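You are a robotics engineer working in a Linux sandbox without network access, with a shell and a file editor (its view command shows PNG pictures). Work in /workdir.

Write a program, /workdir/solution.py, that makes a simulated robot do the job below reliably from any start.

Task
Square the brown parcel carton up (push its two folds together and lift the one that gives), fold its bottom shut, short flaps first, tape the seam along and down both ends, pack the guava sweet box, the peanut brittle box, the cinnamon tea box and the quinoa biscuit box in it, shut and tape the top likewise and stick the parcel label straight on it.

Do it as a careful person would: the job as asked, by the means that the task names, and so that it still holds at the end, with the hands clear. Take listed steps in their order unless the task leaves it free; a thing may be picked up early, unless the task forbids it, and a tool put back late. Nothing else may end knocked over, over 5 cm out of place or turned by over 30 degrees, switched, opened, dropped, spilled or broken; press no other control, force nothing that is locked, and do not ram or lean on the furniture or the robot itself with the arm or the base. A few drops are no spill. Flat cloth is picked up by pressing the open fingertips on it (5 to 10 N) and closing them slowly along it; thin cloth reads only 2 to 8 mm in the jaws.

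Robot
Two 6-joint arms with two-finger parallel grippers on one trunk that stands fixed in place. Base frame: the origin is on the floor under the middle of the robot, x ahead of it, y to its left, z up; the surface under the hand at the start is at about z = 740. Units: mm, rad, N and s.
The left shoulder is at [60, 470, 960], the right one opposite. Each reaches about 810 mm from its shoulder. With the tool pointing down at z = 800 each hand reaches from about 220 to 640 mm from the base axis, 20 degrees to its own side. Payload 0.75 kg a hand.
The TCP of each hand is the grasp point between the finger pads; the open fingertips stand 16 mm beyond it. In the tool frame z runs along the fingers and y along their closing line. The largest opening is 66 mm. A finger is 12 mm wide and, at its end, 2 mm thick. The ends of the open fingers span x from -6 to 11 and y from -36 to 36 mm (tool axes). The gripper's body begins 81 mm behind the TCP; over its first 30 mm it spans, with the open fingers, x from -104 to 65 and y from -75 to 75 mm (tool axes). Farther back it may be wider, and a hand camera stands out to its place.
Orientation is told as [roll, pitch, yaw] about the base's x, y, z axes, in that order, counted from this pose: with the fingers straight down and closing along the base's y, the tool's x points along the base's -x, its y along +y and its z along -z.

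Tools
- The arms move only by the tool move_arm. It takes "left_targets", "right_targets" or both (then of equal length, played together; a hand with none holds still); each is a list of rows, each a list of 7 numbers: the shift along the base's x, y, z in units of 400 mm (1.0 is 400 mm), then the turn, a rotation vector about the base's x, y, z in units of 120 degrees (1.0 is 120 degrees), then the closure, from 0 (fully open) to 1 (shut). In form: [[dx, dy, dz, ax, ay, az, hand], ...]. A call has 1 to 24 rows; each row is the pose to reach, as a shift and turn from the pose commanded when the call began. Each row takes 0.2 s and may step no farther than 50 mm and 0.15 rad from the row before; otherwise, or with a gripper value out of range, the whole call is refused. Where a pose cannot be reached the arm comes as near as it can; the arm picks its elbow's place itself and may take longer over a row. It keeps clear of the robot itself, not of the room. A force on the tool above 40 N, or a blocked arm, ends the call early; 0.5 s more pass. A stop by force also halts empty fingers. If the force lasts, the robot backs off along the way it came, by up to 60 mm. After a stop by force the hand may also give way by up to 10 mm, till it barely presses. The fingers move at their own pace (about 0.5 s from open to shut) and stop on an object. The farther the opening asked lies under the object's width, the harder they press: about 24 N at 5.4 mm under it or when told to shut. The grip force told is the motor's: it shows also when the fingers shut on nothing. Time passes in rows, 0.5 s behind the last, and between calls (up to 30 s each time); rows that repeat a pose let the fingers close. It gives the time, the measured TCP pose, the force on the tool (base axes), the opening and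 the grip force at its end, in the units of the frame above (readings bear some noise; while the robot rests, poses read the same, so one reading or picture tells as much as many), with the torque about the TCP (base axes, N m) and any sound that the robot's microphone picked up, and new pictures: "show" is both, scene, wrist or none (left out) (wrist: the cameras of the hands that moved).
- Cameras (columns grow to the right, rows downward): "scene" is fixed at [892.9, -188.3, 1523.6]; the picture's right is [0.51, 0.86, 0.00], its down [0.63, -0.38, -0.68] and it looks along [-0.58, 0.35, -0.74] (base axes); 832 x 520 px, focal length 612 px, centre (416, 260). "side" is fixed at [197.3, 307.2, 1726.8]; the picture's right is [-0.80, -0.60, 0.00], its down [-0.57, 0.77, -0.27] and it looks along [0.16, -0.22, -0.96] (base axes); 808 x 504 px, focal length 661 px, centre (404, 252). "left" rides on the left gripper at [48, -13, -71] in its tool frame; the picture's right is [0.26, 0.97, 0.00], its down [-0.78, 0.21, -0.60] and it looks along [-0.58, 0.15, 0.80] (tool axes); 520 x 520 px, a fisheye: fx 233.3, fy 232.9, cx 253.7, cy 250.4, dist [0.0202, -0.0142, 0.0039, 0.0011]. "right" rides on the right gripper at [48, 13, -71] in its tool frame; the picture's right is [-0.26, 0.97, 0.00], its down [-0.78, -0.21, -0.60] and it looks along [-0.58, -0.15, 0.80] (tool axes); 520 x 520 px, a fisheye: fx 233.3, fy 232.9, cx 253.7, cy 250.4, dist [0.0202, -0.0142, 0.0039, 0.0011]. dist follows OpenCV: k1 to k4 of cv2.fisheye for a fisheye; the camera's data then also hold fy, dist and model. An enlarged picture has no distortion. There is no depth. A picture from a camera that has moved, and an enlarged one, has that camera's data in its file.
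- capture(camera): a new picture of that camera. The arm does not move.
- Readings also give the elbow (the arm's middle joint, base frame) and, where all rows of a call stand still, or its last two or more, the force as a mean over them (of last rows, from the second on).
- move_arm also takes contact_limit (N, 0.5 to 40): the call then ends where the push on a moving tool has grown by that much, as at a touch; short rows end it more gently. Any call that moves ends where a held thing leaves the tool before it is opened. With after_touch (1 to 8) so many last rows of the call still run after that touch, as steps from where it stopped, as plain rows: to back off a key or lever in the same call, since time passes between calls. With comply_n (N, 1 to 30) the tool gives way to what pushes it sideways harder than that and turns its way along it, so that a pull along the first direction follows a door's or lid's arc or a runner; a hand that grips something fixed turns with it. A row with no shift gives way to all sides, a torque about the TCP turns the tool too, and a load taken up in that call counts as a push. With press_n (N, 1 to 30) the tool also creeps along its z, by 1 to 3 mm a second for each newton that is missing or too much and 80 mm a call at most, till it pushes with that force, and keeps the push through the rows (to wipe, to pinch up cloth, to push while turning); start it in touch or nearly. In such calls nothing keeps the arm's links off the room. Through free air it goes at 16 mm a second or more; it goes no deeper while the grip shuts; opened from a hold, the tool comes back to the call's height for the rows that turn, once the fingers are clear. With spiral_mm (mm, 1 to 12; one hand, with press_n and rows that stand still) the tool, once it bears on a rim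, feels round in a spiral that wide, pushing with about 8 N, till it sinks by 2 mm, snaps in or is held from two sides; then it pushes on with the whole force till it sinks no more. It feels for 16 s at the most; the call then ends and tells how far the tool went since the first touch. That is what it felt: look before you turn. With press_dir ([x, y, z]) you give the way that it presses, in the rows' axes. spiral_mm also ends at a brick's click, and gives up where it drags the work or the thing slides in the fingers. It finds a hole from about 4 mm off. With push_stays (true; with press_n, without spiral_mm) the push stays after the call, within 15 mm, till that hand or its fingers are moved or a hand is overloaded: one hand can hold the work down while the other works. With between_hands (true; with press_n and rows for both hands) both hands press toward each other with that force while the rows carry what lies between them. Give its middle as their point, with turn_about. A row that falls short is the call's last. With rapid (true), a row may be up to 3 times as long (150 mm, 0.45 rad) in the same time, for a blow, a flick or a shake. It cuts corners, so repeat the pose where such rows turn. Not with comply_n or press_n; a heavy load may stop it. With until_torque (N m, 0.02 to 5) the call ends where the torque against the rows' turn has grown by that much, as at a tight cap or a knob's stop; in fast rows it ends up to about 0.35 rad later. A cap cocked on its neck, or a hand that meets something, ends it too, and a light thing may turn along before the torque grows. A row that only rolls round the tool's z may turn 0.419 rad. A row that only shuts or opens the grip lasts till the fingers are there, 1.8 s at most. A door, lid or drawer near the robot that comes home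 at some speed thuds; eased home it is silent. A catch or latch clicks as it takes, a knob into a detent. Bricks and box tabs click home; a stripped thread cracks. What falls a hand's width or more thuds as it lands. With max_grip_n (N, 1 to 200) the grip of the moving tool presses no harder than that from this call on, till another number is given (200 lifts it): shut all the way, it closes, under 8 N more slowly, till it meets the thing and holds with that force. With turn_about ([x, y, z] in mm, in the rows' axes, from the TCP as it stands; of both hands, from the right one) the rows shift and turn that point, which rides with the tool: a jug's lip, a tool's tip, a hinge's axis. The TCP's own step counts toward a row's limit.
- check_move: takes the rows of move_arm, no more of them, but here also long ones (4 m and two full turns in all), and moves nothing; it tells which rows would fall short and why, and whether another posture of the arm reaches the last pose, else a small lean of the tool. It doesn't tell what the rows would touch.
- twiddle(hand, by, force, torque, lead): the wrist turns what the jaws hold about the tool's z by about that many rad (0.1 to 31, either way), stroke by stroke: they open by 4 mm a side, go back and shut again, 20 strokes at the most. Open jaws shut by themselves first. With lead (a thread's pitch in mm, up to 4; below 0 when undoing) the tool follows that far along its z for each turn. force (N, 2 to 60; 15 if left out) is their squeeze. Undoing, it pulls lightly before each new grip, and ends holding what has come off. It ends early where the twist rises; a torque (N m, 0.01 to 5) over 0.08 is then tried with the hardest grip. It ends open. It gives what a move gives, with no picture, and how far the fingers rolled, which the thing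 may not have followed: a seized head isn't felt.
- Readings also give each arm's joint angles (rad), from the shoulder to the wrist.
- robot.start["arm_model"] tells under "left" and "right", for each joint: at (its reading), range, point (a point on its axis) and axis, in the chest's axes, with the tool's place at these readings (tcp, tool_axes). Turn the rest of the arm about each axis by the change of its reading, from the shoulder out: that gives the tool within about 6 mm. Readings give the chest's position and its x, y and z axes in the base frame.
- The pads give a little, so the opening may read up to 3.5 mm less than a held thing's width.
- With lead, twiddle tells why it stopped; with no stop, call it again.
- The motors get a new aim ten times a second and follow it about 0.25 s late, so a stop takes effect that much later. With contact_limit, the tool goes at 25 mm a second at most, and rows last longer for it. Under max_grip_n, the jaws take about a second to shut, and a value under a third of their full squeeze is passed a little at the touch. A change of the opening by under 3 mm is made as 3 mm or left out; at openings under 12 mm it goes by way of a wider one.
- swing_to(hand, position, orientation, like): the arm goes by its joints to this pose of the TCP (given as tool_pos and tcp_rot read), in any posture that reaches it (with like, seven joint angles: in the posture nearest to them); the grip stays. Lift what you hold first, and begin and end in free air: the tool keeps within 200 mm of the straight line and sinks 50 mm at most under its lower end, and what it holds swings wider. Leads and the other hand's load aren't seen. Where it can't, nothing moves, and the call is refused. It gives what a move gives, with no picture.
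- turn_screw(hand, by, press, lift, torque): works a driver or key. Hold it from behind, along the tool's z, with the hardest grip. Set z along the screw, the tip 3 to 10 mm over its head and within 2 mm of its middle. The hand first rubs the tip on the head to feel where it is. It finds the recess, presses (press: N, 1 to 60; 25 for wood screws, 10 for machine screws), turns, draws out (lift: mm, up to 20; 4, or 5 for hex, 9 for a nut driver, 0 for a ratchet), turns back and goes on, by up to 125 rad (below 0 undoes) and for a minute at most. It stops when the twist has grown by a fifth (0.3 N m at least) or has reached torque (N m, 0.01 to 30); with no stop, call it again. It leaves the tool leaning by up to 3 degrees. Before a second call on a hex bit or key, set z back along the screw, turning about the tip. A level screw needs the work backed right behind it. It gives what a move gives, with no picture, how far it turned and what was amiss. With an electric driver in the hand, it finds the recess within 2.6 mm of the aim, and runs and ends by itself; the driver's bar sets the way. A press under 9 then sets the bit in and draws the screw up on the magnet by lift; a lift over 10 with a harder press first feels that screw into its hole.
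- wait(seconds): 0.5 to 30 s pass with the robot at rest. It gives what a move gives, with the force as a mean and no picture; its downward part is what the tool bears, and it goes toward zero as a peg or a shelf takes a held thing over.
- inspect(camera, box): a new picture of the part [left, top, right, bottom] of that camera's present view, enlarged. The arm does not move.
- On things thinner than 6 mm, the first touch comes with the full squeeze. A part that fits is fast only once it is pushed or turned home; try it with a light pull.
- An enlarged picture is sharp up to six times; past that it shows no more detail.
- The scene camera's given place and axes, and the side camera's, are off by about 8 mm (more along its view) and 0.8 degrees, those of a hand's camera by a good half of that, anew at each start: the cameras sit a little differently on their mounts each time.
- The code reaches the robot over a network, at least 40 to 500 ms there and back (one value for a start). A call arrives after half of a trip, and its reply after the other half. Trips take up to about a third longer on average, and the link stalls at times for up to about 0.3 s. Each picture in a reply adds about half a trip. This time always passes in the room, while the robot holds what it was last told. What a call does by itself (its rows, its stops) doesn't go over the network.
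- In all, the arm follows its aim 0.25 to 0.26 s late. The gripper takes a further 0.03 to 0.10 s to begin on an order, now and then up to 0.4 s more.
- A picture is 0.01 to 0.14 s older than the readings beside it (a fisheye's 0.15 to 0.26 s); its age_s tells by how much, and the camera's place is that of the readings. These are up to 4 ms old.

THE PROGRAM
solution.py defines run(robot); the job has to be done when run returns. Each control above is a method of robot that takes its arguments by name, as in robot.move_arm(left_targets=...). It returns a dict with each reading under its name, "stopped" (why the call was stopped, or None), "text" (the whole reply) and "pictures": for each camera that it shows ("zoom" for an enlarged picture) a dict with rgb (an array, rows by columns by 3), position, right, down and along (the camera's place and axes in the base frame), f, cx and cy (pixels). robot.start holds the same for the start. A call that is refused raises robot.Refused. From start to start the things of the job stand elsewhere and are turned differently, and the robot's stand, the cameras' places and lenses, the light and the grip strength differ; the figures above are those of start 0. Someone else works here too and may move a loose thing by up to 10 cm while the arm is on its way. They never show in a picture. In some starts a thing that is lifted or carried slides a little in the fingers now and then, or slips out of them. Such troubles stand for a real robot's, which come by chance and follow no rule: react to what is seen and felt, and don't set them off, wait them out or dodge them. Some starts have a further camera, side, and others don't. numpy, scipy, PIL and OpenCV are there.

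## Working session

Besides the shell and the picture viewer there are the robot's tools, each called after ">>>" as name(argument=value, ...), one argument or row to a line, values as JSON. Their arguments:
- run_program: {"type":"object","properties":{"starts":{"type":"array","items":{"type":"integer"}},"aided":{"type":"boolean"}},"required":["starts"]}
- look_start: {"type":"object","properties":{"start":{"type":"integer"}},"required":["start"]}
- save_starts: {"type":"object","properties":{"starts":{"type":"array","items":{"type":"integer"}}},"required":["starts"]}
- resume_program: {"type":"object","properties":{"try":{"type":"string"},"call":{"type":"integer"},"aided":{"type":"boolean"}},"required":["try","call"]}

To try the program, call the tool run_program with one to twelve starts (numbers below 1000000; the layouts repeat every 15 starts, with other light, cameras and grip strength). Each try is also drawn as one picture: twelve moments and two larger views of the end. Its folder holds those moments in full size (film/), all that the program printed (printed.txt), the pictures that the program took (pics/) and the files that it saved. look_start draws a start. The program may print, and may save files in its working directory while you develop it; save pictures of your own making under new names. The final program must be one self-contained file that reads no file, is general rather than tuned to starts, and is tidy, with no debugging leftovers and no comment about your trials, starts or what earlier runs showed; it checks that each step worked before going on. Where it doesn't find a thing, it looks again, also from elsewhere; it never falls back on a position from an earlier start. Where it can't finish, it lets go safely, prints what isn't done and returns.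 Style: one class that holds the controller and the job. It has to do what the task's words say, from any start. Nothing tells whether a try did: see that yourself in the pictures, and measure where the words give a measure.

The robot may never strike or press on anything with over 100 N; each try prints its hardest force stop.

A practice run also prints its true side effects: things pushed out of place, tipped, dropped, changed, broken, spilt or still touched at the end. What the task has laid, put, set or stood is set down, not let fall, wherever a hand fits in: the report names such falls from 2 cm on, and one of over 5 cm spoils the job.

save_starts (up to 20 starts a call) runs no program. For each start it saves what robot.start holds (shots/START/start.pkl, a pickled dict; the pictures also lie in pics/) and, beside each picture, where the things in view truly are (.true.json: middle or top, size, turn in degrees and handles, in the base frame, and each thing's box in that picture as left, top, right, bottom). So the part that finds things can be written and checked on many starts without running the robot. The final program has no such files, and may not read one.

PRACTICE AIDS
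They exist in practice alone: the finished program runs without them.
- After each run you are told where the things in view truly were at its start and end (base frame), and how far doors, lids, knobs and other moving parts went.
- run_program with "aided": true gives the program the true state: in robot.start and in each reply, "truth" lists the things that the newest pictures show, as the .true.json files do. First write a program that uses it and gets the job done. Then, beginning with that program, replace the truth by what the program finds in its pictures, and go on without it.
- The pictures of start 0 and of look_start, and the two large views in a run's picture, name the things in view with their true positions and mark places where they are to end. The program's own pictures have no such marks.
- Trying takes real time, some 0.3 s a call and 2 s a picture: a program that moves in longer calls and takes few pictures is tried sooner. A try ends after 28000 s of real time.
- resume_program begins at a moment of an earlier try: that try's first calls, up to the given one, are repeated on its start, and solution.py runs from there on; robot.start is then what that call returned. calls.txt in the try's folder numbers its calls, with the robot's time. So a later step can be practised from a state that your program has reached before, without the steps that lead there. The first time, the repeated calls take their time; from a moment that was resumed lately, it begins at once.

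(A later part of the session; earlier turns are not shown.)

```bash
cd /workdir; cat src/10_control.py
```

```text
class ParcelPacker:
    def __init__(self, robot):
        self.robot = robot
        self.reading = robot.start
        self.zero = {h: np.zeros(6) for h in HANDS}
        self.shift = {h: np.zeros(3) for h in HANDS}
        self.mount = {h: np.zeros(6) for h in HANDS}
        self.grip = {h: OPEN for h in HANDS}
        self.push = {h: np.zeros(3) for h in HANDS}
        self.slack = {h: np.zeros(6) for h in HANDS}
        self.trim = {h: np.zeros(6) for h in HANDS}
        self.aim = {h: self.joints(h) for h in HANDS}
        self.command = {h: self.read_pose(h) for h in HANDS}
        self.synced = {h: False for h in HANDS}
        self.load = {h: np.zeros((0, 4)) for h in HANDS}
        self.tint = {h: np.ones(3) for h in HANDS}
        self.places, self.shapes = {}, {}
        self.rim, self.hold, self.holding, self.packed, self.trail = 0.0, GUN_HOLD, {}, [], []
        self.label_form, self.squeezed, self.crease, self.table_edge = None, False, 3.3, 0.0
        self.gun_home, self.doubt, self.upset, self.dice = None, np.zeros(4), False, np.random.default_rng(0)
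        self.things = {"table": [level_box((800, 0, TABLE - 200), 0, (1200, 3000, 400))],
                       "stand": [level_box((-24, 0, 733), 0, (420, 1200, 200))]}
        self.keep_off(625.0)

    # ------------------------------------------------------------------ kinematics

    def shoulder(self, hand):
        return vec(60.0, -470.0 * side_of(hand), 960.0) + self.shift[hand]

    def arm_chain(self, hand, q):
        """Points on and directions of the six joint axes, and the tool's pose."""
        s = side_of(hand)
        waist = about(2, s * q[0])
        elbow = self.shoulder(hand) + waist @ about(1, q[1]) @ UPPER_ARM
        fore = waist @ about(1, q[1] + q[2] - np.pi / 2)
        wrist = elbow + FOREARM * fore[:, 0]
        rolled = fore @ about(0, s * q[3])
        last = rolled @ about(1, q[4]) @ about(0, s * q[5])
        points = np.array([self.shoulder(hand), self.shoulder(hand), elbow, wrist, wrist, wrist])
        axes = np.array([s * Z, waist[:, 1], waist[:, 1], s * fore[:, 0], rolled[:, 1], s * last[:, 0]])
        return points, axes, wrist + HAND_LENGTH * last[:, 0], last @ about(1, np.pi / 2)

    def forward(self, hand, q):
        return self.arm_chain(hand, q)[2:]

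    def jacobian(self, hand, q):
        points, axes, p, _ = self.arm_chain(hand, q)
        return np.vstack([np.cross(axes, p - points).T, axes.T])

    def inverse(self, hand, p, R, near=None):
        """Elbow-up joint angles for a pose (nearest to a posture, else with the least forearm roll)."""
        s = side_of(hand)
        w = p - HAND_LENGTH * R[:, 2] - self.shoulder(hand)
        upper, reach = UPPER_LENGTH, np.linalg.norm(w)
        if not 60 < reach < upper + FOREARM - 0.2:
            return None
        waist = np.arctan2(w[1], w[0])
        lift = (np.arctan2(np.hypot(w[0], w[1]), w[2]) - STRAIGHT
                - np.arccos((upper ** 2 + reach ** 2 - FOREARM ** 2) / (2 * upper * reach)))
        bend = np.pi + STRAIGHT - np.arccos((upper ** 2 + FOREARM ** 2 - reach ** 2) / (2 * upper * FOREARM))
        M = (about(2, waist) @ about(1, lift + bend - np.pi / 2)).T @ R @ about(1, -np.pi / 2)
        postures = []
        for f in (1, -1):
            q = vec(s * waist, lift, bend, s * np.arctan2(f * M[1, 0], -f * M[2, 0]),
                    f * np.arccos(np.clip(M[0, 0], -1, 1)), s * np.arctan2(f * M[0, 1], f * M[0, 2]))
            if near is not None:
                q[[3, 5]] += 2 * np.pi * np.round((near - q)[[3, 5]] / (2 * np.pi))
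            postures.append(q)
        return min(postures, key=lambda q: abs(q[3]) if near is None else np.abs(q - near).sum())

    def motor_pose(self, hand, q):
        """The pose that the robot reads at some motor angles."""
        p, R = self.forward(hand, q)
        return p - self.shift[hand], R

    # ------------------------------------------------------------------ readings

    def call(self, name, **arguments):
        try:
            reply = getattr(self.robot, name)(**arguments)
        except self.robot.Refused as refusal:
            raise Trouble(f"the robot refuses a call ({refusal})") from None
        if "left_tool_pos" in reply:
            self.reading = reply
        return reply

    def read_pose(self, hand):
        angles = self.reading[hand + "_tcp_rot"]
        return vec(*self.reading[hand + "_tool_pos"]), Rotation.from_euler("xyz", angles).as_matrix() @ DOWN

    def read_joints(self, hand):
        q = vec(*self.reading[hand + "_joint angles"])[[0, 1, 3, 4, 5, 6]]
        for _ in range(2):
            p, R = self.motor_pose(hand, q)
            told_p, told_R = self.read_pose(hand)
            J = self.jacobian(hand, q) * vec(1, 1, 1, 200, 200, 200)[:, None]
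            gap = np.r_[told_p - p, 200 * rotvec(told_R @ R.T)]
            q = q + np.linalg.solve(J.T @ J + 400 * np.eye(6), J.T @ gap)
        return q

    def joints(self, hand):
        return self.read_joints(hand) + self.zero[hand]

    def pose(self, hand):
        """Where the tool truly is."""
        return self.forward(hand, self.joints(hand))

    def aimed(self, hand):
        """Where the tool was last sent."""
        return self.forward(hand, self.aim[hand])

    def lag(self, hand):
        return self.pose(hand)[0] - self.aimed(hand)[0]

    def width(self, hand):
        return self.reading[hand + "_grip_width"]

    def has(self, hand, name):
        return hand in self.holding and self.holding[hand].name == name

    # ------------------------------------------------------------------ motion

    def motor_aim(self, hand, q, slack, push):
        """The motor angles that bring the joints to q against sag, friction and a force on the tool."""
        points, axes, p, _ = self.arm_chain(hand, q)
        weight = sum(np.cross(axes, lump - points)[:, 2] * force * (np.arange(6) < carriers)
                     for lump, force, carriers in zip((points[2], points[3], p), WEIGHTS, (2, 3, 6)))
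        torque = self.jacobian(hand, q)[:3].T @ push + SAG * weight + (FRICTION + DRAG * np.abs(weight)) * slack
        return q - self.zero[hand] + torque / STIFFNESS + self.trim[hand]

    def trace(self, hand, q, step, fractions):
        """The postures at some fractions of the way from q to a waypoint; None if one is out of reach."""
        p0, R0 = self.forward(hand, q)
        p1 = p0 if step.p is None else step.p
        R1 = R0 if step.R is None else step.R
        if step.joints is not None:
            goal = self.inverse(hand, p1, R1) if step.joints is True else step.joints
            return joint_way(q, goal, fractions) if within_range(goal) else None
        spin, way = rotvec(R1 @ R0.T), []
        for f in fractions:
            q = self.inverse(hand, p0 + (p1 - p0) * f, from_rotvec(spin * f) @ R0, q)
            if not within_range(q):
                return None
            way.append(q)
        return way

    def plan(self, paths, pace, spin):
        """Cuts the waypoints of one or both hands into rows of (posture, grip, push)."""
        rows = {h: [(self.aim[h], self.grip[h], self.push[h])] for h in paths}
        for i in range(max(map(len, paths.values()))):
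            steps = {h: path[i] if i < len(path) else Step() for h, path in paths.items()}
            count = 1
            for h, step in steps.items():
                q, _, push = rows[h][-1]
                way = self.trace(h, q, step, np.linspace(0, 1, 9))
                if way is None:
                    raise Trouble(f"the {h} hand cannot reach {np.round(step.p if step.p is not None else 0)}")
                for a, b in zip(way, way[1:]):
                    (pa, Ra), (pb, Rb) = self.forward(h, a), self.forward(h, b)
                    count = max(count, 8 * np.linalg.norm(pb - pa) / pace, 8 * np.abs(b - a).max() / 0.25,
                                8 * np.linalg.norm(rotvec(Rb @ Ra.T)) / spin)
                if step.push is not None:
                    count = max(count, np.linalg.norm(step.push - push) / 4)
            fractions = np.linspace(0, 1, int(np.ceil(count - 1e-3)) + 1)[1:]
            for h, step in steps.items():
                q, grip, push = rows[h][-1]
                way = self.trace(h, q, step, fractions)
                if way is None:
                    raise Trouble(f"the {h} hand cannot follow its way")
                end = push if step.push is None else step.push
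                rows[h] += [(q, grip if step.grip is None else step.grip, push + (end - push) * f)
                            for q, f in zip(way, fractions)]
        return {h: r[1:] for h, r in rows.items()}

    def move(self, left=None, right=None, pace=30.0, spin=0.11, dwell=0, **options):
        """Moves along waypoints at pace mm and spin rad a row. Raises Trouble if it is stopped."""
        paths = {h: [p] if isinstance(p, Step) else list(p) for h, p in zip(HANDS, (left, right)) if p is not None}
        rows = self.plan(paths, pace, spin)
        rows = {h: r + r[-1:] * dwell for h, r in rows.items()}
        self.play_all(rows, options)

    def play_all(self, rows, options):
        total, done = len(next(iter(rows.values()))), 0
        size = int(np.ceil(total / np.ceil(total / 22)))
        while done < total:
            done += self.play({h: r[done:done + size] for h, r in rows.items()}, options)

    def play(self, rows, options):
        """Makes one call of some rows, and tells how many of them are done."""
        targets, ends = {}, {}
        for h, path in rows.items():
            (p0, R0), q0, slack = self.command[h], self.aim[h], self.slack[h]
            last_p, last_R = p0, R0
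            targets[h + "_targets"] = []
            for q, grip, push in path:
                slack, q0 = np.clip(slack + (q - q0) / 0.003, -1, 1), q
                p, R = self.motor_pose(h, self.motor_aim(h, q, slack, push))
                shift, spin = p - last_p, rotvec(R @ last_R.T)
                last_p = last_p + shift * min(1.0, 49 / (np.linalg.norm(shift) + 1e-9))
                last_R = from_rotvec(spin * min(1.0, 0.147 / (np.linalg.norm(spin) + 1e-9))) @ last_R
                targets[h + "_targets"].append(
                    [*map(float, (last_p - p0) / 400), *map(float, rotvec(last_R @ R0.T) / np.radians(120)), float(grip)])
            ends[h] = (last_p, last_R), slack
        reply = self.call("move_arm", **targets, **options)
        stop = reply["stopped"] or "out of reach" * ("out of reach" in reply["text"])
        row = re.search(r"in row (\d+)", stop)
        rows = {h: path[:max(1, int(row[1])) if row else None] for h, path in rows.items()}
        jammed = bool(stop) and "the held thing left" not in stop
        if jammed:
            reached = sum(np.abs([q - self.joints(h) for q, *_ in path]).sum(1) for h, path in rows.items()).argmin()
            rows = {h: [*path[:reached], (self.joints(h), path[-1][1], 0 * Z)] for h, path in rows.items()}
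        self.trail.append({h: [(self.aim[h], self.grip[h], self.push[h]), *path] for h, path in rows.items()})
        for h, path in rows.items():
            self.aim[h], self.grip[h], self.push[h] = path[-1]
            self.command[h], self.slack[h] = (self.read_pose(h), 0 * ends[h][1]) if stop else ends[h]
            self.synced[h] &= not stop
        self.check_holds(stop)
        if jammed:
            raise Trouble(f"a move was cut short ({stop})")
        return len(next(iter(rows.values())))

    def check_holds(self, stop):
        for h, held in self.holding.items():
            if self.width(h) < held.least or f"({h} hand): the held thing left" in stop:
                self.lose(h)
                raise Trouble(f"the {held.name} has slipped from the {h} hand")

    def forget(self, hand):
        """The way that a hand has come is not to be gone back."""
        self.trail = [{h: path for h, path in rows.items() if h != hand} for rows in self.trail if set(rows) != {hand}]

    def swing(self, hand, q):
        """In free air: goes to a posture close by, joint by joint."""
        slack = np.clip(self.slack[hand] + (q - self.aim[hand]) / 0.003, -1, 1)
        motors = self.motor_aim(hand, q, slack, self.push[hand])
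        p, R = self.motor_pose(hand, motors)
        stop = self.call("swing_to", hand=hand, position=p.tolist(), like=np.insert(motors, 2, 0.0).tolist(),
                         orientation=Rotation.from_matrix(R @ DOWN).as_euler("xyz").tolist())["stopped"]
        self.aim[hand], self.command[hand] = (self.joints(hand), self.read_pose(hand)) if stop else (q, (p, R))
        self.slack[hand], self.synced[hand] = slack, not stop
        self.check_holds(stop or "")
        if stop:
            raise Trouble(f"a swing was cut short ({stop})")

    def sync(self, hand):
        """In free air: makes the robot's commanded pose known exactly."""
        if not self.synced[hand]:
            self.swing(hand, self.aim[hand])

    # ------------------------------------------------------------------ clearance

    def balls(self, hand, q, grip, fingers=True, loaded=True):
        """Balls (x, y, z, radius) that enclose an arm and what it holds."""
        points, _, p, R = self.arm_chain(hand, q)
        finger = FINGER_BALLS[0 if fingers else 4:] + vec(0, 33 * (1 - grip), 0, 0)
        tool = np.vstack([finger, finger * vec(1, -1, 1, 1), HAND_BALLS] + [self.load[hand]] * loaded)
        links = [[*(a + (b - a) * f), 34] for a, b in (points[1:3], points[2:4]) for f in (0.4, 0.6, 0.8, 1.0)]
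        return np.vstack([np.c_[p + tool[:, :3] @ R.T, tool[:, 3]], links])

    def keep_off(self, x):
        """Marks the table beyond the work as taken."""
        self.things["background"] = [level_box((x + 300, 250, 900), 0, (600, 500, 450))]

    def clearances(self, hand, q, grip=None, skip=(), fingers=True):
        """How near an arm in a posture comes to each known thing, to the other arm, and to tilting its load over."""
        mine = self.balls(hand, q, self.grip[hand] if grip is None else grip, fingers)
        gaps = {name: (distance_to(boxes, mine[:, :3]) - mine[:, 3]).min()
                for name, boxes in self.things.items() if name not in skip}
        base = level_box(self.shoulder(hand) - 60 * Z, 0, (170, 170, 170))
        gaps["shoulder"] = (distance_to([base], mine[:-8, :3]) - mine[:-8, 3]).min()
        if hand in self.holding:
            gaps["tilt"] = -80 - 200 * self.forward(hand, q)[1][2] @ self.holding[hand].down
        other = HANDS[hand == "left"]
        if other not in skip:
            its = self.balls(other, self.aim[other], self.grip[other])
            gaps[other] = (np.linalg.norm(mine[:, None, :3] - its[:, :3], axis=2) - mine[:, 3:] - its[:, 3]).min()
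        return gaps

    def postures(self, hand, steps, samples=3):
        """For each posture of the wrist in which some waypoints can be followed, the postures on the way."""
        plain = self.inverse(hand, steps[0].p, steps[0].R)
        if plain is None:
            return
        flipped = np.r_[plain[:3], wrap(plain[3] + np.pi, 2 * np.pi), -plain[4], wrap(plain[5] + np.pi, 2 * np.pi)]
        for start in filter(within_range, (plain, flipped)):
            way = [start]
            for step in steps[1:]:
                more = self.trace(hand, way[-1], step, np.linspace(0, 1, samples + 1)[1:])
                if more is None:
                    break
                way += more
            else:
                yield np.array(way)

    def ease(self, hand, steps):
        """How far (in mm, more or less) a way stays from the arm's limits, and its postures."""
        best = -np.inf, -np.inf, None
        for way in self.postures(hand, steps):
            limits = np.minimum(way - JOINT_RANGE[:, 0], JOINT_RANGE[:, 1] - way).min()
            stretch = (UPPER_LENGTH + FOREARM) * (1 - np.cos((way[:, 2].min() - STRAIGHT) / 2))
            margin = min(150 * limits, stretch + 3, 150 * (np.abs(way[:, 4]).min() - 0.1), 40.0)
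            origin = self.aim[hand] * (hand in self.holding)
            merit = min(margin, 20) - 2 * np.abs(way[0] - origin)[3:].max() - 10 * (origin[4] * way[0, 4] < 0)
            best = max(best, (merit, margin, way), key=first)
        return best[1:]

    def room(self, hand, steps, skip=(), grip=None, fingers=False, beat=-np.inf):
        """How far a way stays from the arm's limits and from other things; only the first if that's under beat."""
        score, way = self.ease(hand, steps)
        if score <= beat:
            return score
        return min(score, *(min(self.clearances(hand, q, grip, skip, fingers).values()) for q in way[::-2]))

    def roomiest(self, hand, path, forms, enough=15.0, beat=-3.0, **more):
        """The first form in which a path has enough room, else the one in which it has most; and that room."""
        best = beat, None
        for form in forms:
            best = max(best, (self.room(hand, path(form), beat=best[0], **more), form), key=first)
            if best[0] >= enough:
                break
        return best

    def choose(self, hand, path, forms, enough=15.0, **more):
        """The waypoints of a path in its roomiest form."""
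        form = self.roomiest(hand, path, forms, enough, **more)[1]
        if form is None:
            raise Trouble(f"the {hand} hand has no room for its next move")
        return path(form)

    def route(self, hand, step, skip=(), then=()):
        """Waypoints of a short way through free air to a pose from which further ones can be followed."""
        way = self.ease(hand, [step, *then])[1]
        if way is None:
            raise Trouble(f"the {hand} hand cannot reach {np.round(step.p)}")
        grip, dice = min(self.grip[hand], self.grip[hand] if step.grip is None else step.grip), self.dice

        def gaps(q):
            return vec(*self.clearances(hand, q, grip, skip).values())

        def clear(q):
            """The room that is asked for grows with the distance from the two ends."""
            p = self.forward(hand, q)[0]
            wanted = np.min([room - 2 + widening * np.linalg.norm(p - end) for end, room in funnels], 0)
            return np.all(gaps(q) >= np.minimum(wanted, 30))

        def free(a, b):
            fractions = dice.permutation(np.linspace(0, 1, 3 + int(np.abs(b - a).max() / 0.035)))
            return all(map(clear, joint_way(a, b, fractions)))

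        def upright(q):
            """A posture near to one in which the load hangs as it should."""
            p, R = self.forward(hand, q)
            righting = Rotation.align_vectors([-Z], [R @ self.holding[hand].down])[0].as_matrix()
            return self.inverse(hand, p + 150 * dice.random() * Z, righting @ R, q)

        ends, stops = [self.aim[hand], way[0]], [self.inverse(hand, vec(300, -400 * side_of(hand), 1150), DOWN)]
        funnels = [(self.forward(hand, q)[0], gaps(q)) for q in ends]
        for q, other in (ends, ends[::-1]):
            p, R = self.forward(hand, q)
            stops += self.trace(hand, other, Step(p + 120 * Z, R), np.linspace(0.2, 1, 5)) or []
            inward = unit((self.shoulder(hand) - p) * vec(1, 1, 0))
            found = (self.inverse(hand, p + up * Z + back * way, R, q) for way in (inward, -R[:, 2])
                     for up, back in ((30, 0), (0, 40), (60, 0), (110, 0), (180, 0), (260, 0), (110, 70), (200, 120)))
            stops += filter(within_range, found)
        for count, widening in ((0, 0.25), (100, 0.25), (300, 0.15), (500, 0.0)):
            more = [a + (b - a) * dice.random(6) + dice.normal(0, 0.1 + count / 1500, 6)
                    for a, b in dice.choice(ends + stops, (count, 2))]
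            if hand in self.holding:
                more[::2] = map(upright, more[::2])
            fit = [q for q in stops + more if within_range(q, 0.03) and abs(q[4]) > LEAST_BEND and clear(q)]
            way = shortest_way(ends + fit, free)
            if way:
                leg = np.abs(way[-2] - way[-1]).max()
                slowing = joint_way(*way[-2:], [1 - rest / leg for rest in (0.1, 0.05, 0.02) if rest < leg])
                return [Step(grip=step.grip, joints=q) for q in (*np.repeat(way[1:-1], 2, 0), *slowing, way[-1])]
        raise Trouble(f"the {hand} hand finds no free way to {np.round(step.p)}")

    def travel(self, hand, steps, skip=()):
        """Goes through free air to the first of some waypoints, ready to follow the others."""
        self.trim[hand], self.push[hand] = np.zeros(6), GUN_WEIGHT * Z * self.has(hand, "gun")
        rows = self.plan({hand: self.route(hand, steps[0], skip, steps[1:])}, 30.0, 0.11)[hand]
        bends = [self.aim[hand][4], *(q[4] for q, *_ in rows)]
        straight = [min(pair) < LEAST_BEND and max(pair) > -LEAST_BEND for pair in zip(bends, bends[1:])]
        try:
            for by_joints, part in groupby(zip(straight + [False] * 2, rows + rows[-1:] * 2), key=first):
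                part = [row for _, row in part]
                if by_joints:
                    self.swing(hand, part[-1][0])
                else:
                    self.sync(hand)
                    self.play_all({hand: part}, {})
        finally:
            self.forget(hand)
        if np.abs(self.aim[hand] - self.joints(hand)).max() > 0.3:
            self.aim[hand], self.synced[hand] = self.joints(hand), False
            raise Trouble(f"the {hand} arm has come into another posture")
        self.trim[hand] = np.clip(self.aim[hand] - self.joints(hand), -0.02, 0.02) * (1 if hand in self.holding else 0.4)

    def settle(self, hand, before, step):
        """In free air: comes from one waypoint to another again and again, till the hand arrives where it is sent."""
        for _ in range(5):
            self.move(**{hand: [before, step]}, pace=8, dwell=2)
            if np.abs(self.lag(hand) * vec(0.5, 0.5, 1)).max() < 0.8:
                return
            if self.lag(hand)[2] > 9:
                raise Trouble(f"the {hand} hand has come down on something")
            self.trim[hand] = self.trim[hand] + self.aim[hand] - self.joints(hand)

    def feel_table(self, hand, above, down):
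        """Presses the fingertips on the table, and corrects the arm's height by where they come to rest."""
        self.move(**{hand: [above, down._replace(push=-5 * Z)]}, pace=8, dwell=3)
        if abs(self.lag(hand)[2]) < 5:
            self.shift[hand] = self.shift[hand] - self.lag(hand)[2] * Z
        self.move(**{hand: above._replace(push=0 * Z)}, pace=8)

    # ------------------------------------------------------------------ cameras

    def look(self, hand):
        """A picture of a hand's camera, placed where that camera truly is."""
        picture = self.call("capture", camera=hand)["pictures"][hand]
        p, R = self.read_pose(hand)
        u, _, vt = np.linalg.svd(np.stack([picture[k] for k in ("right", "down", "along")], 1))
        view = dict(hand=hand, rgb=picture["rgb"], q=self.read_joints(hand),
                    on_tool=(R.T @ (picture["position"] - p), R.T @ u @ vt),
                    focal=vec(picture["f"], picture["fy"]), centre=vec(picture["cx"], picture["cy"]) - 0.5,
                    dist=list(picture["dist"]),
                    arms=[(h, self.read_joints(h), 1 - self.width(h) / 66) for h in HANDS])
        return self.place(view)

    def place(self, view):
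        p, R = self.forward(view["hand"], view["q"] + self.zero[view["hand"]])
        mount = self.mount[view["hand"]]
        view["tool"] = p, R
        view["p"] = p + R @ (view["on_tool"][0] + mount[:3])
        view["R"] = R @ from_rotvec(mount[3:]) @ view["on_tool"][1]
        return view

    def calibrate(self, views):
        """Fits the joints' zero points and the cameras' mounts to the features that the views share.
        The tool's position is taken to read true straight ahead of each shoulder."""
        sift, found = cv2.SIFT_create(1800, contrastThreshold=0.02), []
        for view in views:
            grey = cv2.resize(cv2.cvtColor(view["rgb"], cv2.COLOR_RGB2GRAY), None, fx=2, fy=2,
                              interpolation=cv2.INTER_CUBIC)
            keys, marks = sift.detectAndCompute(grey, None)
            pixels = (np.array([k.pt for k in keys]) - 0.75) / 2
            found.append((pixels, camera_rays(view, pixels), np.sqrt(marks / marks.sum(1, keepdims=True))))
        views_a, views_b, rays_a, rays_b = [], [], [], []
        for i, (pixels, rays, marks) in enumerate(found):
            for j, (pixels_j, rays_j, marks_j) in enumerate(found[:i]):
                if np.linalg.norm(views[i]["p"] - views[j]["p"]) < 25:
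                    continue
                likeness = marks @ marks_j.T
                best = likeness.argmax(1)
                gaps = np.sqrt(np.maximum(2 - 2 * np.partition(likeness, -2, axis=1)[:, -2:], 1e-6))
                good = np.flatnonzero((gaps[:, 1] < 0.75 * gaps[:, 0])
                                      & (likeness.argmax(0)[best] == np.arange(len(best)))
                                      & (np.linalg.norm(pixels - pixels_j[best], axis=1) > 4))
                views_a += [i] * len(good)
                views_b += [j] * len(good)
                rays_a.append(rays[good])
                rays_b.append(rays_j[best[good]])
        rays_a, rays_b, views_a, views_b = np.vstack(rays_a), np.vstack(rays_b), np.array(views_a), np.array(views_b)
        spread = np.tile(np.r_[np.radians([0.4, 0.4, 0.4, 2, 2, 2]), 3, 3, 3, np.radians([0.4, 0.4, 0.4])], 2)

        ahead = {h: self.inverse(h, self.shoulder(h) + vec(380, 0, -110), DOWN) for h in HANDS}

        def misfit(x):
            for h, part in zip(HANDS, (x * spread).reshape(2, 12)):
                self.zero[h], self.mount[h] = part[:6], part[6:]
                self.shift[h] = self.forward(h, ahead[h])[0] - self.forward(h, ahead[h] + self.zero[h])[0]
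            places, axes = (np.array([self.place(v)[k] for v in views]) for k in "pR")
            a = np.einsum("nij,nj->ni", axes[views_a], rays_a)
            b = np.einsum("nij,nj->ni", axes[views_b], rays_b)
            base = unit(places[views_b] - places[views_a])
            na, nb = np.cross(base, a), np.cross(base, b)
            return (na * b).sum(1) / np.sqrt((na ** 2).sum(1) + (nb ** 2).sum(1) + 1e-4)

        x = np.zeros(24)
        for scale in (0.06, 0.04, 0.03, 0.02, 0.015, 0.01, 0.007, 0.005, 0.003, 0.002, 0.002, 0.002, 0.002):
            r = misfit(x)
            J = np.stack([(misfit(x + 1e-3 * e) - r) / 1e-3 for e in np.eye(24)], 1)
            weight = 0.3 / (1 + (r / scale) ** 2) ** 2 / scale ** 2
            x = x - np.linalg.solve(J.T @ (J * weight[:, None]) + np.eye(24), J.T @ (weight * r) + x)
        return int((np.abs(misfit(x)) < 0.003).sum())
```

```bash
cd /workdir; cat src/15_sight.py src/20_survey.py src/60_run.py
```

```text
    # ------------------------------------------------------------------ finding things

    def unhidden(self, view):
        """The rays of a view's pixels in the base frame, and which pixels the arms leave free."""
        if "free" not in view:
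            rows, columns = view["rgb"].shape[:2]
            pixels = np.stack(np.meshgrid(np.arange(columns), np.arange(rows)), -1)
            rays = (camera_rays(view, pixels) @ view["R"].T).astype(np.float32)
            free = (np.linalg.norm(pixels - view["centre"], axis=-1) < 1.1 * view["focal"][0])
            for hand, q, grip in view["arms"]:
                for *centre, radius in self.balls(hand, q + self.zero[hand], grip, loaded=hand != view["hand"]):
                    way = centre - view["p"]
                    distance = np.linalg.norm(way)
                    if distance > radius + 22:
                        free &= rays @ way.astype(np.float32) < np.sqrt(distance ** 2 - (radius + 2) ** 2)
            view["rays"], view["free"] = rays, free
        return view["rays"], view["free"]

    def balance(self, hand, views):
        """Takes a camera's colour cast from the grey table, the coolest of the common colours on it."""
        spots = np.stack(np.meshgrid(np.arange(350, 600, 10.0), np.arange(-500, 800, 10.0), TABLE), -1).reshape(-1, 3)
        colours = []
        for view in views:
            columns, rows = np.clip(project(view, spots), 0, len(view["rgb"]) - 1).astype(int).T
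            colours += [c / c.mean() for c in view["rgb"][rows, columns][self.unhidden(view)[1][rows, columns]]
                        if 60 < c.min() and c.max() < 235]
        colours.sort(key=lambda c: c[0] / c[2])
        self.tint[hand] = np.median(colours[len(colours) // 10:len(colours) * 4 // 10], 0)

    def evidence(self, view, colour):
        """For each pixel, how far it speaks for (up to 1) or against (down to -1) a colour; glare says nothing."""
        rgb, free = cv2.GaussianBlur(view["rgb"].astype(np.float32), (0, 0), 0.7), self.unhidden(view)[1]
        if colour is None:
            white = max(215.0, np.percentile(rgb.min(2)[free], 99.7))
            return np.clip((rgb.min(2) - white + 30) / 10, -1, 1) * free
        cast = 1 + (self.tint[view["hand"]] - 1) * np.clip((255 - rgb) / 90, 0, 1)
        hue, saturation, value = cv2.split(cv2.cvtColor((rgb / cast).astype(np.float32), cv2.COLOR_RGB2HSV))
        match = np.minimum((colour[1] - np.abs(wrap(hue - colour[0]))) / 4, (saturation - colour[2]) / 0.1)
        return np.clip(match, np.clip((rgb.min(2) - 220) / 20, -1, 0), 1) * np.clip((value - 20) / 25, 0, 1) * free

    def learn(self, view, faces):
        """The same, from the colours that a view has just inside and just outside the outline of some faces."""
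        mask, free = self.silhouette(view, faces), self.unhidden(view)[1]
        depth = cv2.distanceTransform(mask, cv2.DIST_L2, 3) - cv2.distanceTransform(1 - mask, cv2.DIST_L2, 3)
        bins = (np.sqrt(view["rgb"] / 256) * 32).astype(int) @ (1024, 32, 1)
        inside, outside = (ndimage.gaussian_filter(np.bincount(bins[zone & free], minlength=32 ** 3)
                                                   .reshape(32, 32, 32) / (np.sum(zone & free) + 50), 0.7).ravel()
                           for zone in ((depth > 2) & (depth < 40), (depth < -2) & (depth > -18)))
        return ((inside - outside) / (inside + outside + 1e-4))[bins].astype(np.float32) * free

    @staticmethod
    def silhouette(view, faces):
        mask = np.zeros(view["rgb"].shape[:2], np.uint8)
        for face in np.round(16 * np.clip(project(view, faces), -500, 1000)).astype(np.int32):
            cv2.fillPoly(mask, [face], 1, shift=4)
        return mask

    def agreement(self, views, maps, faces):
        """The evidence inside the silhouettes of some faces."""
        masks = (self.silhouette(view, faces) for view in views)
        return sum(cv2.mean(evidence, mask)[0] * cv2.countNonZero(mask) for evidence, mask in zip(maps, masks))

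    def sharpness(self, views, maps, faces):
        """How clearly the outline of some faces shows: 1 at best, 0 or less where it doesn't."""
        contrast, length = 0.0, 150.0
        for view, evidence in zip(views, maps):
            mask, brush = self.silhouette(view, faces), np.ones((9, 9), np.uint8)
            band = 2.0 * mask - cv2.erode(mask, brush) - cv2.dilate(mask, brush)
            contrast, length = contrast + (band * evidence).sum(), length + np.abs(band * evidence).sum()
        return contrast / length

    @staticmethod
    def climb(merit, start, steps, finest):
        """The nearest maximum of a function, by trying steps that are halved in turn."""
        best, steps = (merit(start), start), np.diag(steps)
        while steps[0, 0] >= finest:
            before = best[0]
            for step in steps:
                best = max([best] + [(merit(x), x) for x in (best[1] + step, best[1] - step)], key=first)
            if best[0] <= before:
                steps = steps / 2
        return best

    def search(self, views, maps, shape, near, radius):
        """The place in a circle at which a shape fits best, as seen from above."""
        cell, reach = 5.0, np.linalg.norm(shape[..., :2], axis=-1).max() + 20
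        half, count = int(reach / cell), int((radius + reach) / cell)
        x, y = np.meshgrid(*(c + cell * np.arange(-count, count + 1) for c in near[:2]))
        plane = np.stack([x, y, np.full_like(x, TABLE + shape[..., 2].max())], -1)
        seen = [cv2.remap(evidence, project(view, plane).astype(np.float32), None, cv2.INTER_LINEAR)
                for view, evidence in zip(views, maps)]
        above = sum(seen) / (sum(map(np.abs, seen)) + 0.5)
        allowed, found = np.hypot(x - near[0], y - near[1]) <= radius, []
        for yaw in range(-90, 90, 9):
            template = np.zeros((2 * half + 1,) * 2, np.uint8)
            for face in np.round(placed((0, 0, yaw), shape)[..., :2] / cell + half).astype(np.int32):
                cv2.fillPoly(template, [face], 1)
            ring = cv2.dilate(template, np.ones((7, 7), np.uint8)) - template
            score = cv2.filter2D(above, -1, template / template.sum() - 0.6 * ring / ring.sum()) - 9 * ~allowed
            found.append((score.max(), x.flat[score.argmax()], y.flat[score.argmax()], yaw))
        return vec(*max(found)[1:])

    def fit(self, views, maps, shapes, start):
        """Where one of some shapes agrees best with the evidence, and which.
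        A plain block's top counts threefold, since its sides may be shaded or printed otherwise."""
        def merit(faces):
            return self.agreement(views, maps, faces) + (2 * self.agreement(views, maps, faces[-1:]) if len(faces) == 6 else 0)

        return max(((*self.climb(lambda place: merit(placed(place, shape)), start, vec(4, 4, 2), 0.25), index)
                    for index, shape in enumerate(shapes)), key=first)[1:]

    def refine(self, views, maps, shapes, place, index=0):
        """Fits anew, also with the colours that a shape has at a place, and tells how clearly its outline shows."""
        learnt = [self.learn(view, placed(place, shapes[index])) for view in views]
        place, index = self.fit(views, [a + b for a, b in zip(learnt, maps)], shapes, place)
        return place, index, self.sharpness(views, learnt, placed(place, shapes[index]))

    def find(self, name, views, shapes, radius=130.0):
        """Finds a thing around its noted place and tells which of some shapes it has; None if it doesn't show."""
        maps, near = [self.evidence(view, COLOURS[name]) for view in views], self.places[name]
        found = [(near, None, 0.45)]
        for start in (near, self.search(views, maps, self.shapes[name], near, radius)):
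            place, index = self.fit(views, maps, shapes, start)
            faces = placed(place, shapes[index])
            self.share = (self.agreement(views, [np.maximum(evidence, 0) for evidence in maps], faces)
                          / (self.agreement(views, [np.abs(evidence) for evidence in maps], faces) + 200))
            if self.share > 0.2:
                found.append(self.refine(views, maps, shapes, place, index))
        place, index, self.quality = max(found, key=itemgetter(2))
        if index is None:
            return None
        self.note(name, vec(*place[:2], near[2] + wrap(place[2] - near[2], 180)), shapes[index])
        return index

    def note(self, name, place, shape):
        self.places[name], self.shapes[name] = vec(*place), shape
        self.things[name] = [bounds(place, part) for part in BULK.get(name, [shape])]

    def watch(self, hand, target, distance=330.0, way=None, leans=(25, 40, 55, 10)):
        """Takes a hand to where its camera sees a point well."""
        way = bearing(target - self.shoulder(hand)) if way is None else way

        def path(form):
            R = slanted(form[1], way + form[0], 180)
            return [reaching(target - form[2] * R[:, 2], R, CAMERA, grip=OPEN)]

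        forms = product((0, 20, -20, 45, -45), leans, (distance, distance + 60))
        self.travel(hand, self.choose(hand, path, forms, 25.0, grip=OPEN, fingers=True))

    def locate(self, name, shapes=None, hands=HANDS):
        """Looks for a thing, from other sides and farther off if need be, and tells which shape it has."""
        target, near = self.things[name][0].centre, 180 + 0.9 * np.linalg.norm(self.things[name][0].half)
        for swing, farther in ((0, 0), (35, 70), (-35, 70), (0, 170)):
            for h in hands:
                self.watch(h, target, near + farther, bearing(target - self.shoulder(h)) + swing)
            index = self.find(name, [self.look(h) for h in hands], shapes or [self.shapes[name]], 130 + 2 * farther)
            if index is not None:
                return index
        raise Trouble(f"the {name} cannot be found")

    def confirm(self, name, hands):
        """A last look from close by, which tells a thing's place. Raises Trouble if it seems to have moved,
        unless it seemed just so before and has been found in the old place since."""
        place, shape, views = self.places[name], self.shapes[name], [self.look(h) for h in hands]
        lost, seen = self.find(name, views, [shape]) is None, self.places[name]
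        before, now = placed(place, shape), placed(seen, shape)
        if not lost and np.abs(now - before).max() <= 4 + 0.07 * np.abs(shape).max():
            self.note(name, place, shape)
            return seen
        maps = [self.evidence(view, COLOURS[name]) for view in views]
        if lost or self.agreement(views, maps, before) < 0.93 * self.agreement(views, maps, now):
            last, self.doubt = self.doubt, np.r_[place[:2], seen[:2]]
            if np.any(np.abs(self.doubt - last) > vec(6, 6, 20, 20)):
                raise Trouble(f"the {name} seems to have moved")
        self.note(name, place, shape)
        return place

    # ------------------------------------------------------------------ survey

    def tour(self):
        """Looks at the table with both hands from many sides and calibrates on those pictures."""
        self.move(*(Step(vec(330, -300 * side_of(h), 1040), DOWN, joints=True) for h in HANDS))
        for h in HANDS:
            self.sync(h)
        views = []
        for pair in zip(*TOUR.values()):
            self.move(*(Step(vec(x, y, z), turn(np.cross(heading(way), Z), lean) @ turn(Z, spin) @ DOWN, joints=True)
                        for x, y, z, lean, way, spin in pair), dwell=2)
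            views += [self.look(h) for h in HANDS]
        if self.calibrate(views) < 300:
            raise Trouble("the cameras' pictures do not fit together")
        for h in HANDS:
            self.aim[h] = self.aim[h] + self.zero[h]
            self.balance(h, [view for view in views if view["hand"] == h])
        return views

    def survey(self):
        """Finds all things of the job."""
        views = self.tour()
        wanted = [("carton", tube_shape(2), 200, "left"), ("gun", GUN_HANDLE, 500, "left"),
                  ("label", label_shape(LABEL_HEIGHT), 0, "right")]
        for name, shape, y, hand in wanted + [(name, goods_shape(name, BOARD), -130, "right") for name in GOODS]:
            self.note(name, (440, y, 0), shape)
            if self.find(name, views, [shape], 330) is None:
                self.locate(name, hands=[hand])
        self.keep_off(max(625.0, 15 + placed(self.places["carton"], self.shapes["carton"])[..., 0].max()))
        places = np.array([self.places[name] for name in GOODS])
        yaw = bearing(sum(heading(2 * place[2]) for place in places)) / 2
        self.note("board", (*places[:, :2].mean(0), yaw), block((-110, -85, 0), (110, 85, BOARD)))
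        self.table_edge = min(placed(place, self.shapes[name])[..., 0].min() for name, place in self.places.items())
        return True

    def free_space(self, name, place, shape):
        """How far a shape at a place stays from all other things."""
        points = placed(place, shape).reshape(-1, 3)
        return min(distance_to(boxes, points).min() for other, boxes in self.things.items()
                   if other not in (name, "table"))

    # ------------------------------------------------------------------ the job

    def grasp(self, hand, name, least, most, origin=None, **options):
        self.move(**{hand: Step(grip=SHUT)}, dwell=6, **options)
        if not least <= self.width(hand) <= most:
            raise Trouble(f"the {hand} hand has missed the {name}")
        self.holding[hand] = Held(name, self.width(hand), least, -self.aimed(hand)[1][2], origin)
        if origin:
            self.forget(hand)

    def release(self, hand, grip):
        self.holding.pop(hand, None)
        self.load[hand] = np.zeros((0, 4))
        self.move(**{hand: Step(grip=grip)}, dwell=3, max_grip_n=200)
        self.forget(hand)

    def lose(self, hand):
        """Notes that a thing has fallen from a hand; it is to be looked for under that hand, which rises clear."""
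        held, self.load[hand], p = self.holding.pop(hand), np.zeros((0, 4)), self.pose(hand)[0]
        if held.origin:
            self.note(held.name, (*p[:2], self.places[held.name][2]), self.shapes[held.name])
            with suppress(Trouble):
                self.move(**{hand: Step(vec(*p[:2], max(p[2], TABLE + 210)), push=0 * Z)}, pace=20)
        self.forget(hand)

    def put_back(self, hand):
        """Sets what a hand holds down where it was taken."""
        name, width, _, _, origin = self.holding[hand]
        *way, grasp = (step._replace(grip=None) for step in origin)
        self.travel(hand, [*way, grasp])
        self.move(**{hand: way}, pace=15, spin=0.08)
        self.move(**{hand: grasp._replace(p=grasp.p + Z, push=0 * Z)}, pace=6, dwell=2)
        self.release(hand, max(OPEN, 1 - (width + 24) / 66))
        self.move(**{hand: way[-1]}, pace=15)
        self.note(name, self.places[name], self.shapes[name])

    def make_way(self, hand):
        self.travel(hand, [Step(vec(300, -400 * side_of(hand), 1100), DOWN, None if hand in self.holding else OPEN)])

    def withdraw(self):
        """After a mishap: the hands go back the way they came, and put back what they still hold."""
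        if self.has("left", "gun"):
            self.put_back("left")
        trail, self.trail = self.trail, []
        self.holding = {h: held for h, held in self.holding.items() if held.origin or held.name == "label"}
        for rows in reversed(trail):
            for h, path in rows.items():
                grips = np.minimum.accumulate([self.grip[h]] + [self.grip[h] if h in self.holding else grip
                                                                for _, grip, _ in path[::-1]])
                rows[h] = [(q, grip, push) for (q, _, push), grip in zip(path[::-1], grips[1:])]
            try:
                self.play_all({h: path + path[-1:] * 2 for h, path in rows.items()}, {})
            finally:
                self.trail = []
        for h, held in list(self.holding.items()):
            if held.origin:
                self.put_back(h)

    def until(self, step, tries):
        """Repeats a step till it tells that its work is done."""
        reason, mishaps = "it does not come out right", 0
        while tries > 0 and mishaps < 7:
            try:
                if self.upset:
                    self.withdraw()
                self.upset = False
                if step():
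                    return
                tries -= 1
            except Trouble as trouble:
                reason, mishaps, self.upset = str(trouble), mishaps + 1, True
                self.mishap()
        raise Trouble(reason)

    def mishap(self):
        pass

    def steps(self):
        """What has to be done, the step that does it and how often that may be taken."""
        def shut(end):
            return [(f"fold the {end}'s short flaps", self.fold_short, 6),
                    *((f"crease the {end}'s {h} flap", lambda h=h: self.crease_short(h), 3) for h in HANDS),
                    (f"fold the {end}'s long flaps", self.fold_long, 6), (f"tape the {end}", self.tape, 5),
                    ("put the tape gun back", self.gun_back, 3)]

        return [("find the things", self.survey, 2), ("square the carton", self.square, 10),
                ("stand it bottom up", lambda: self.stand_up(tube_shape(84), INVERTED, STATION), 5), *shut("bottom"),
                ("lay it on its side", self.tip_over, 4),
                ("stand it upright", lambda: self.stand_up(tube_shape(90, 179.0), UPRIGHT, PACKING), 5),
                *((f"pack the {name}", lambda name=name: self.pack(name), 8) for name in GOODS), *shut("top"),
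                ("take the label", self.take_label, 3), ("lay it on the top", self.lay_label, 1),
                ("stick it on straight", self.press_label, 2)]

    def work(self):
        steps = self.steps()
        for done, (what, step, tries) in enumerate(steps):
            try:
                self.until(step, tries)
            except Trouble as trouble:
                print(f"Could not {what}, since {trouble}.")
                if step != self.gun_back:
                    print("Not done:", "; ".join(what for what, *_ in steps[done:]))
                    break
        self.finish()

    def finish(self):
        """Lets go of what is still held and takes the hands clear."""
        for ending in (self.withdraw, lambda: self.make_way("left"), lambda: self.make_way("right")):
            with suppress(Trouble):
                ending()


def run(robot):
    ParcelPacker(robot).work()
```

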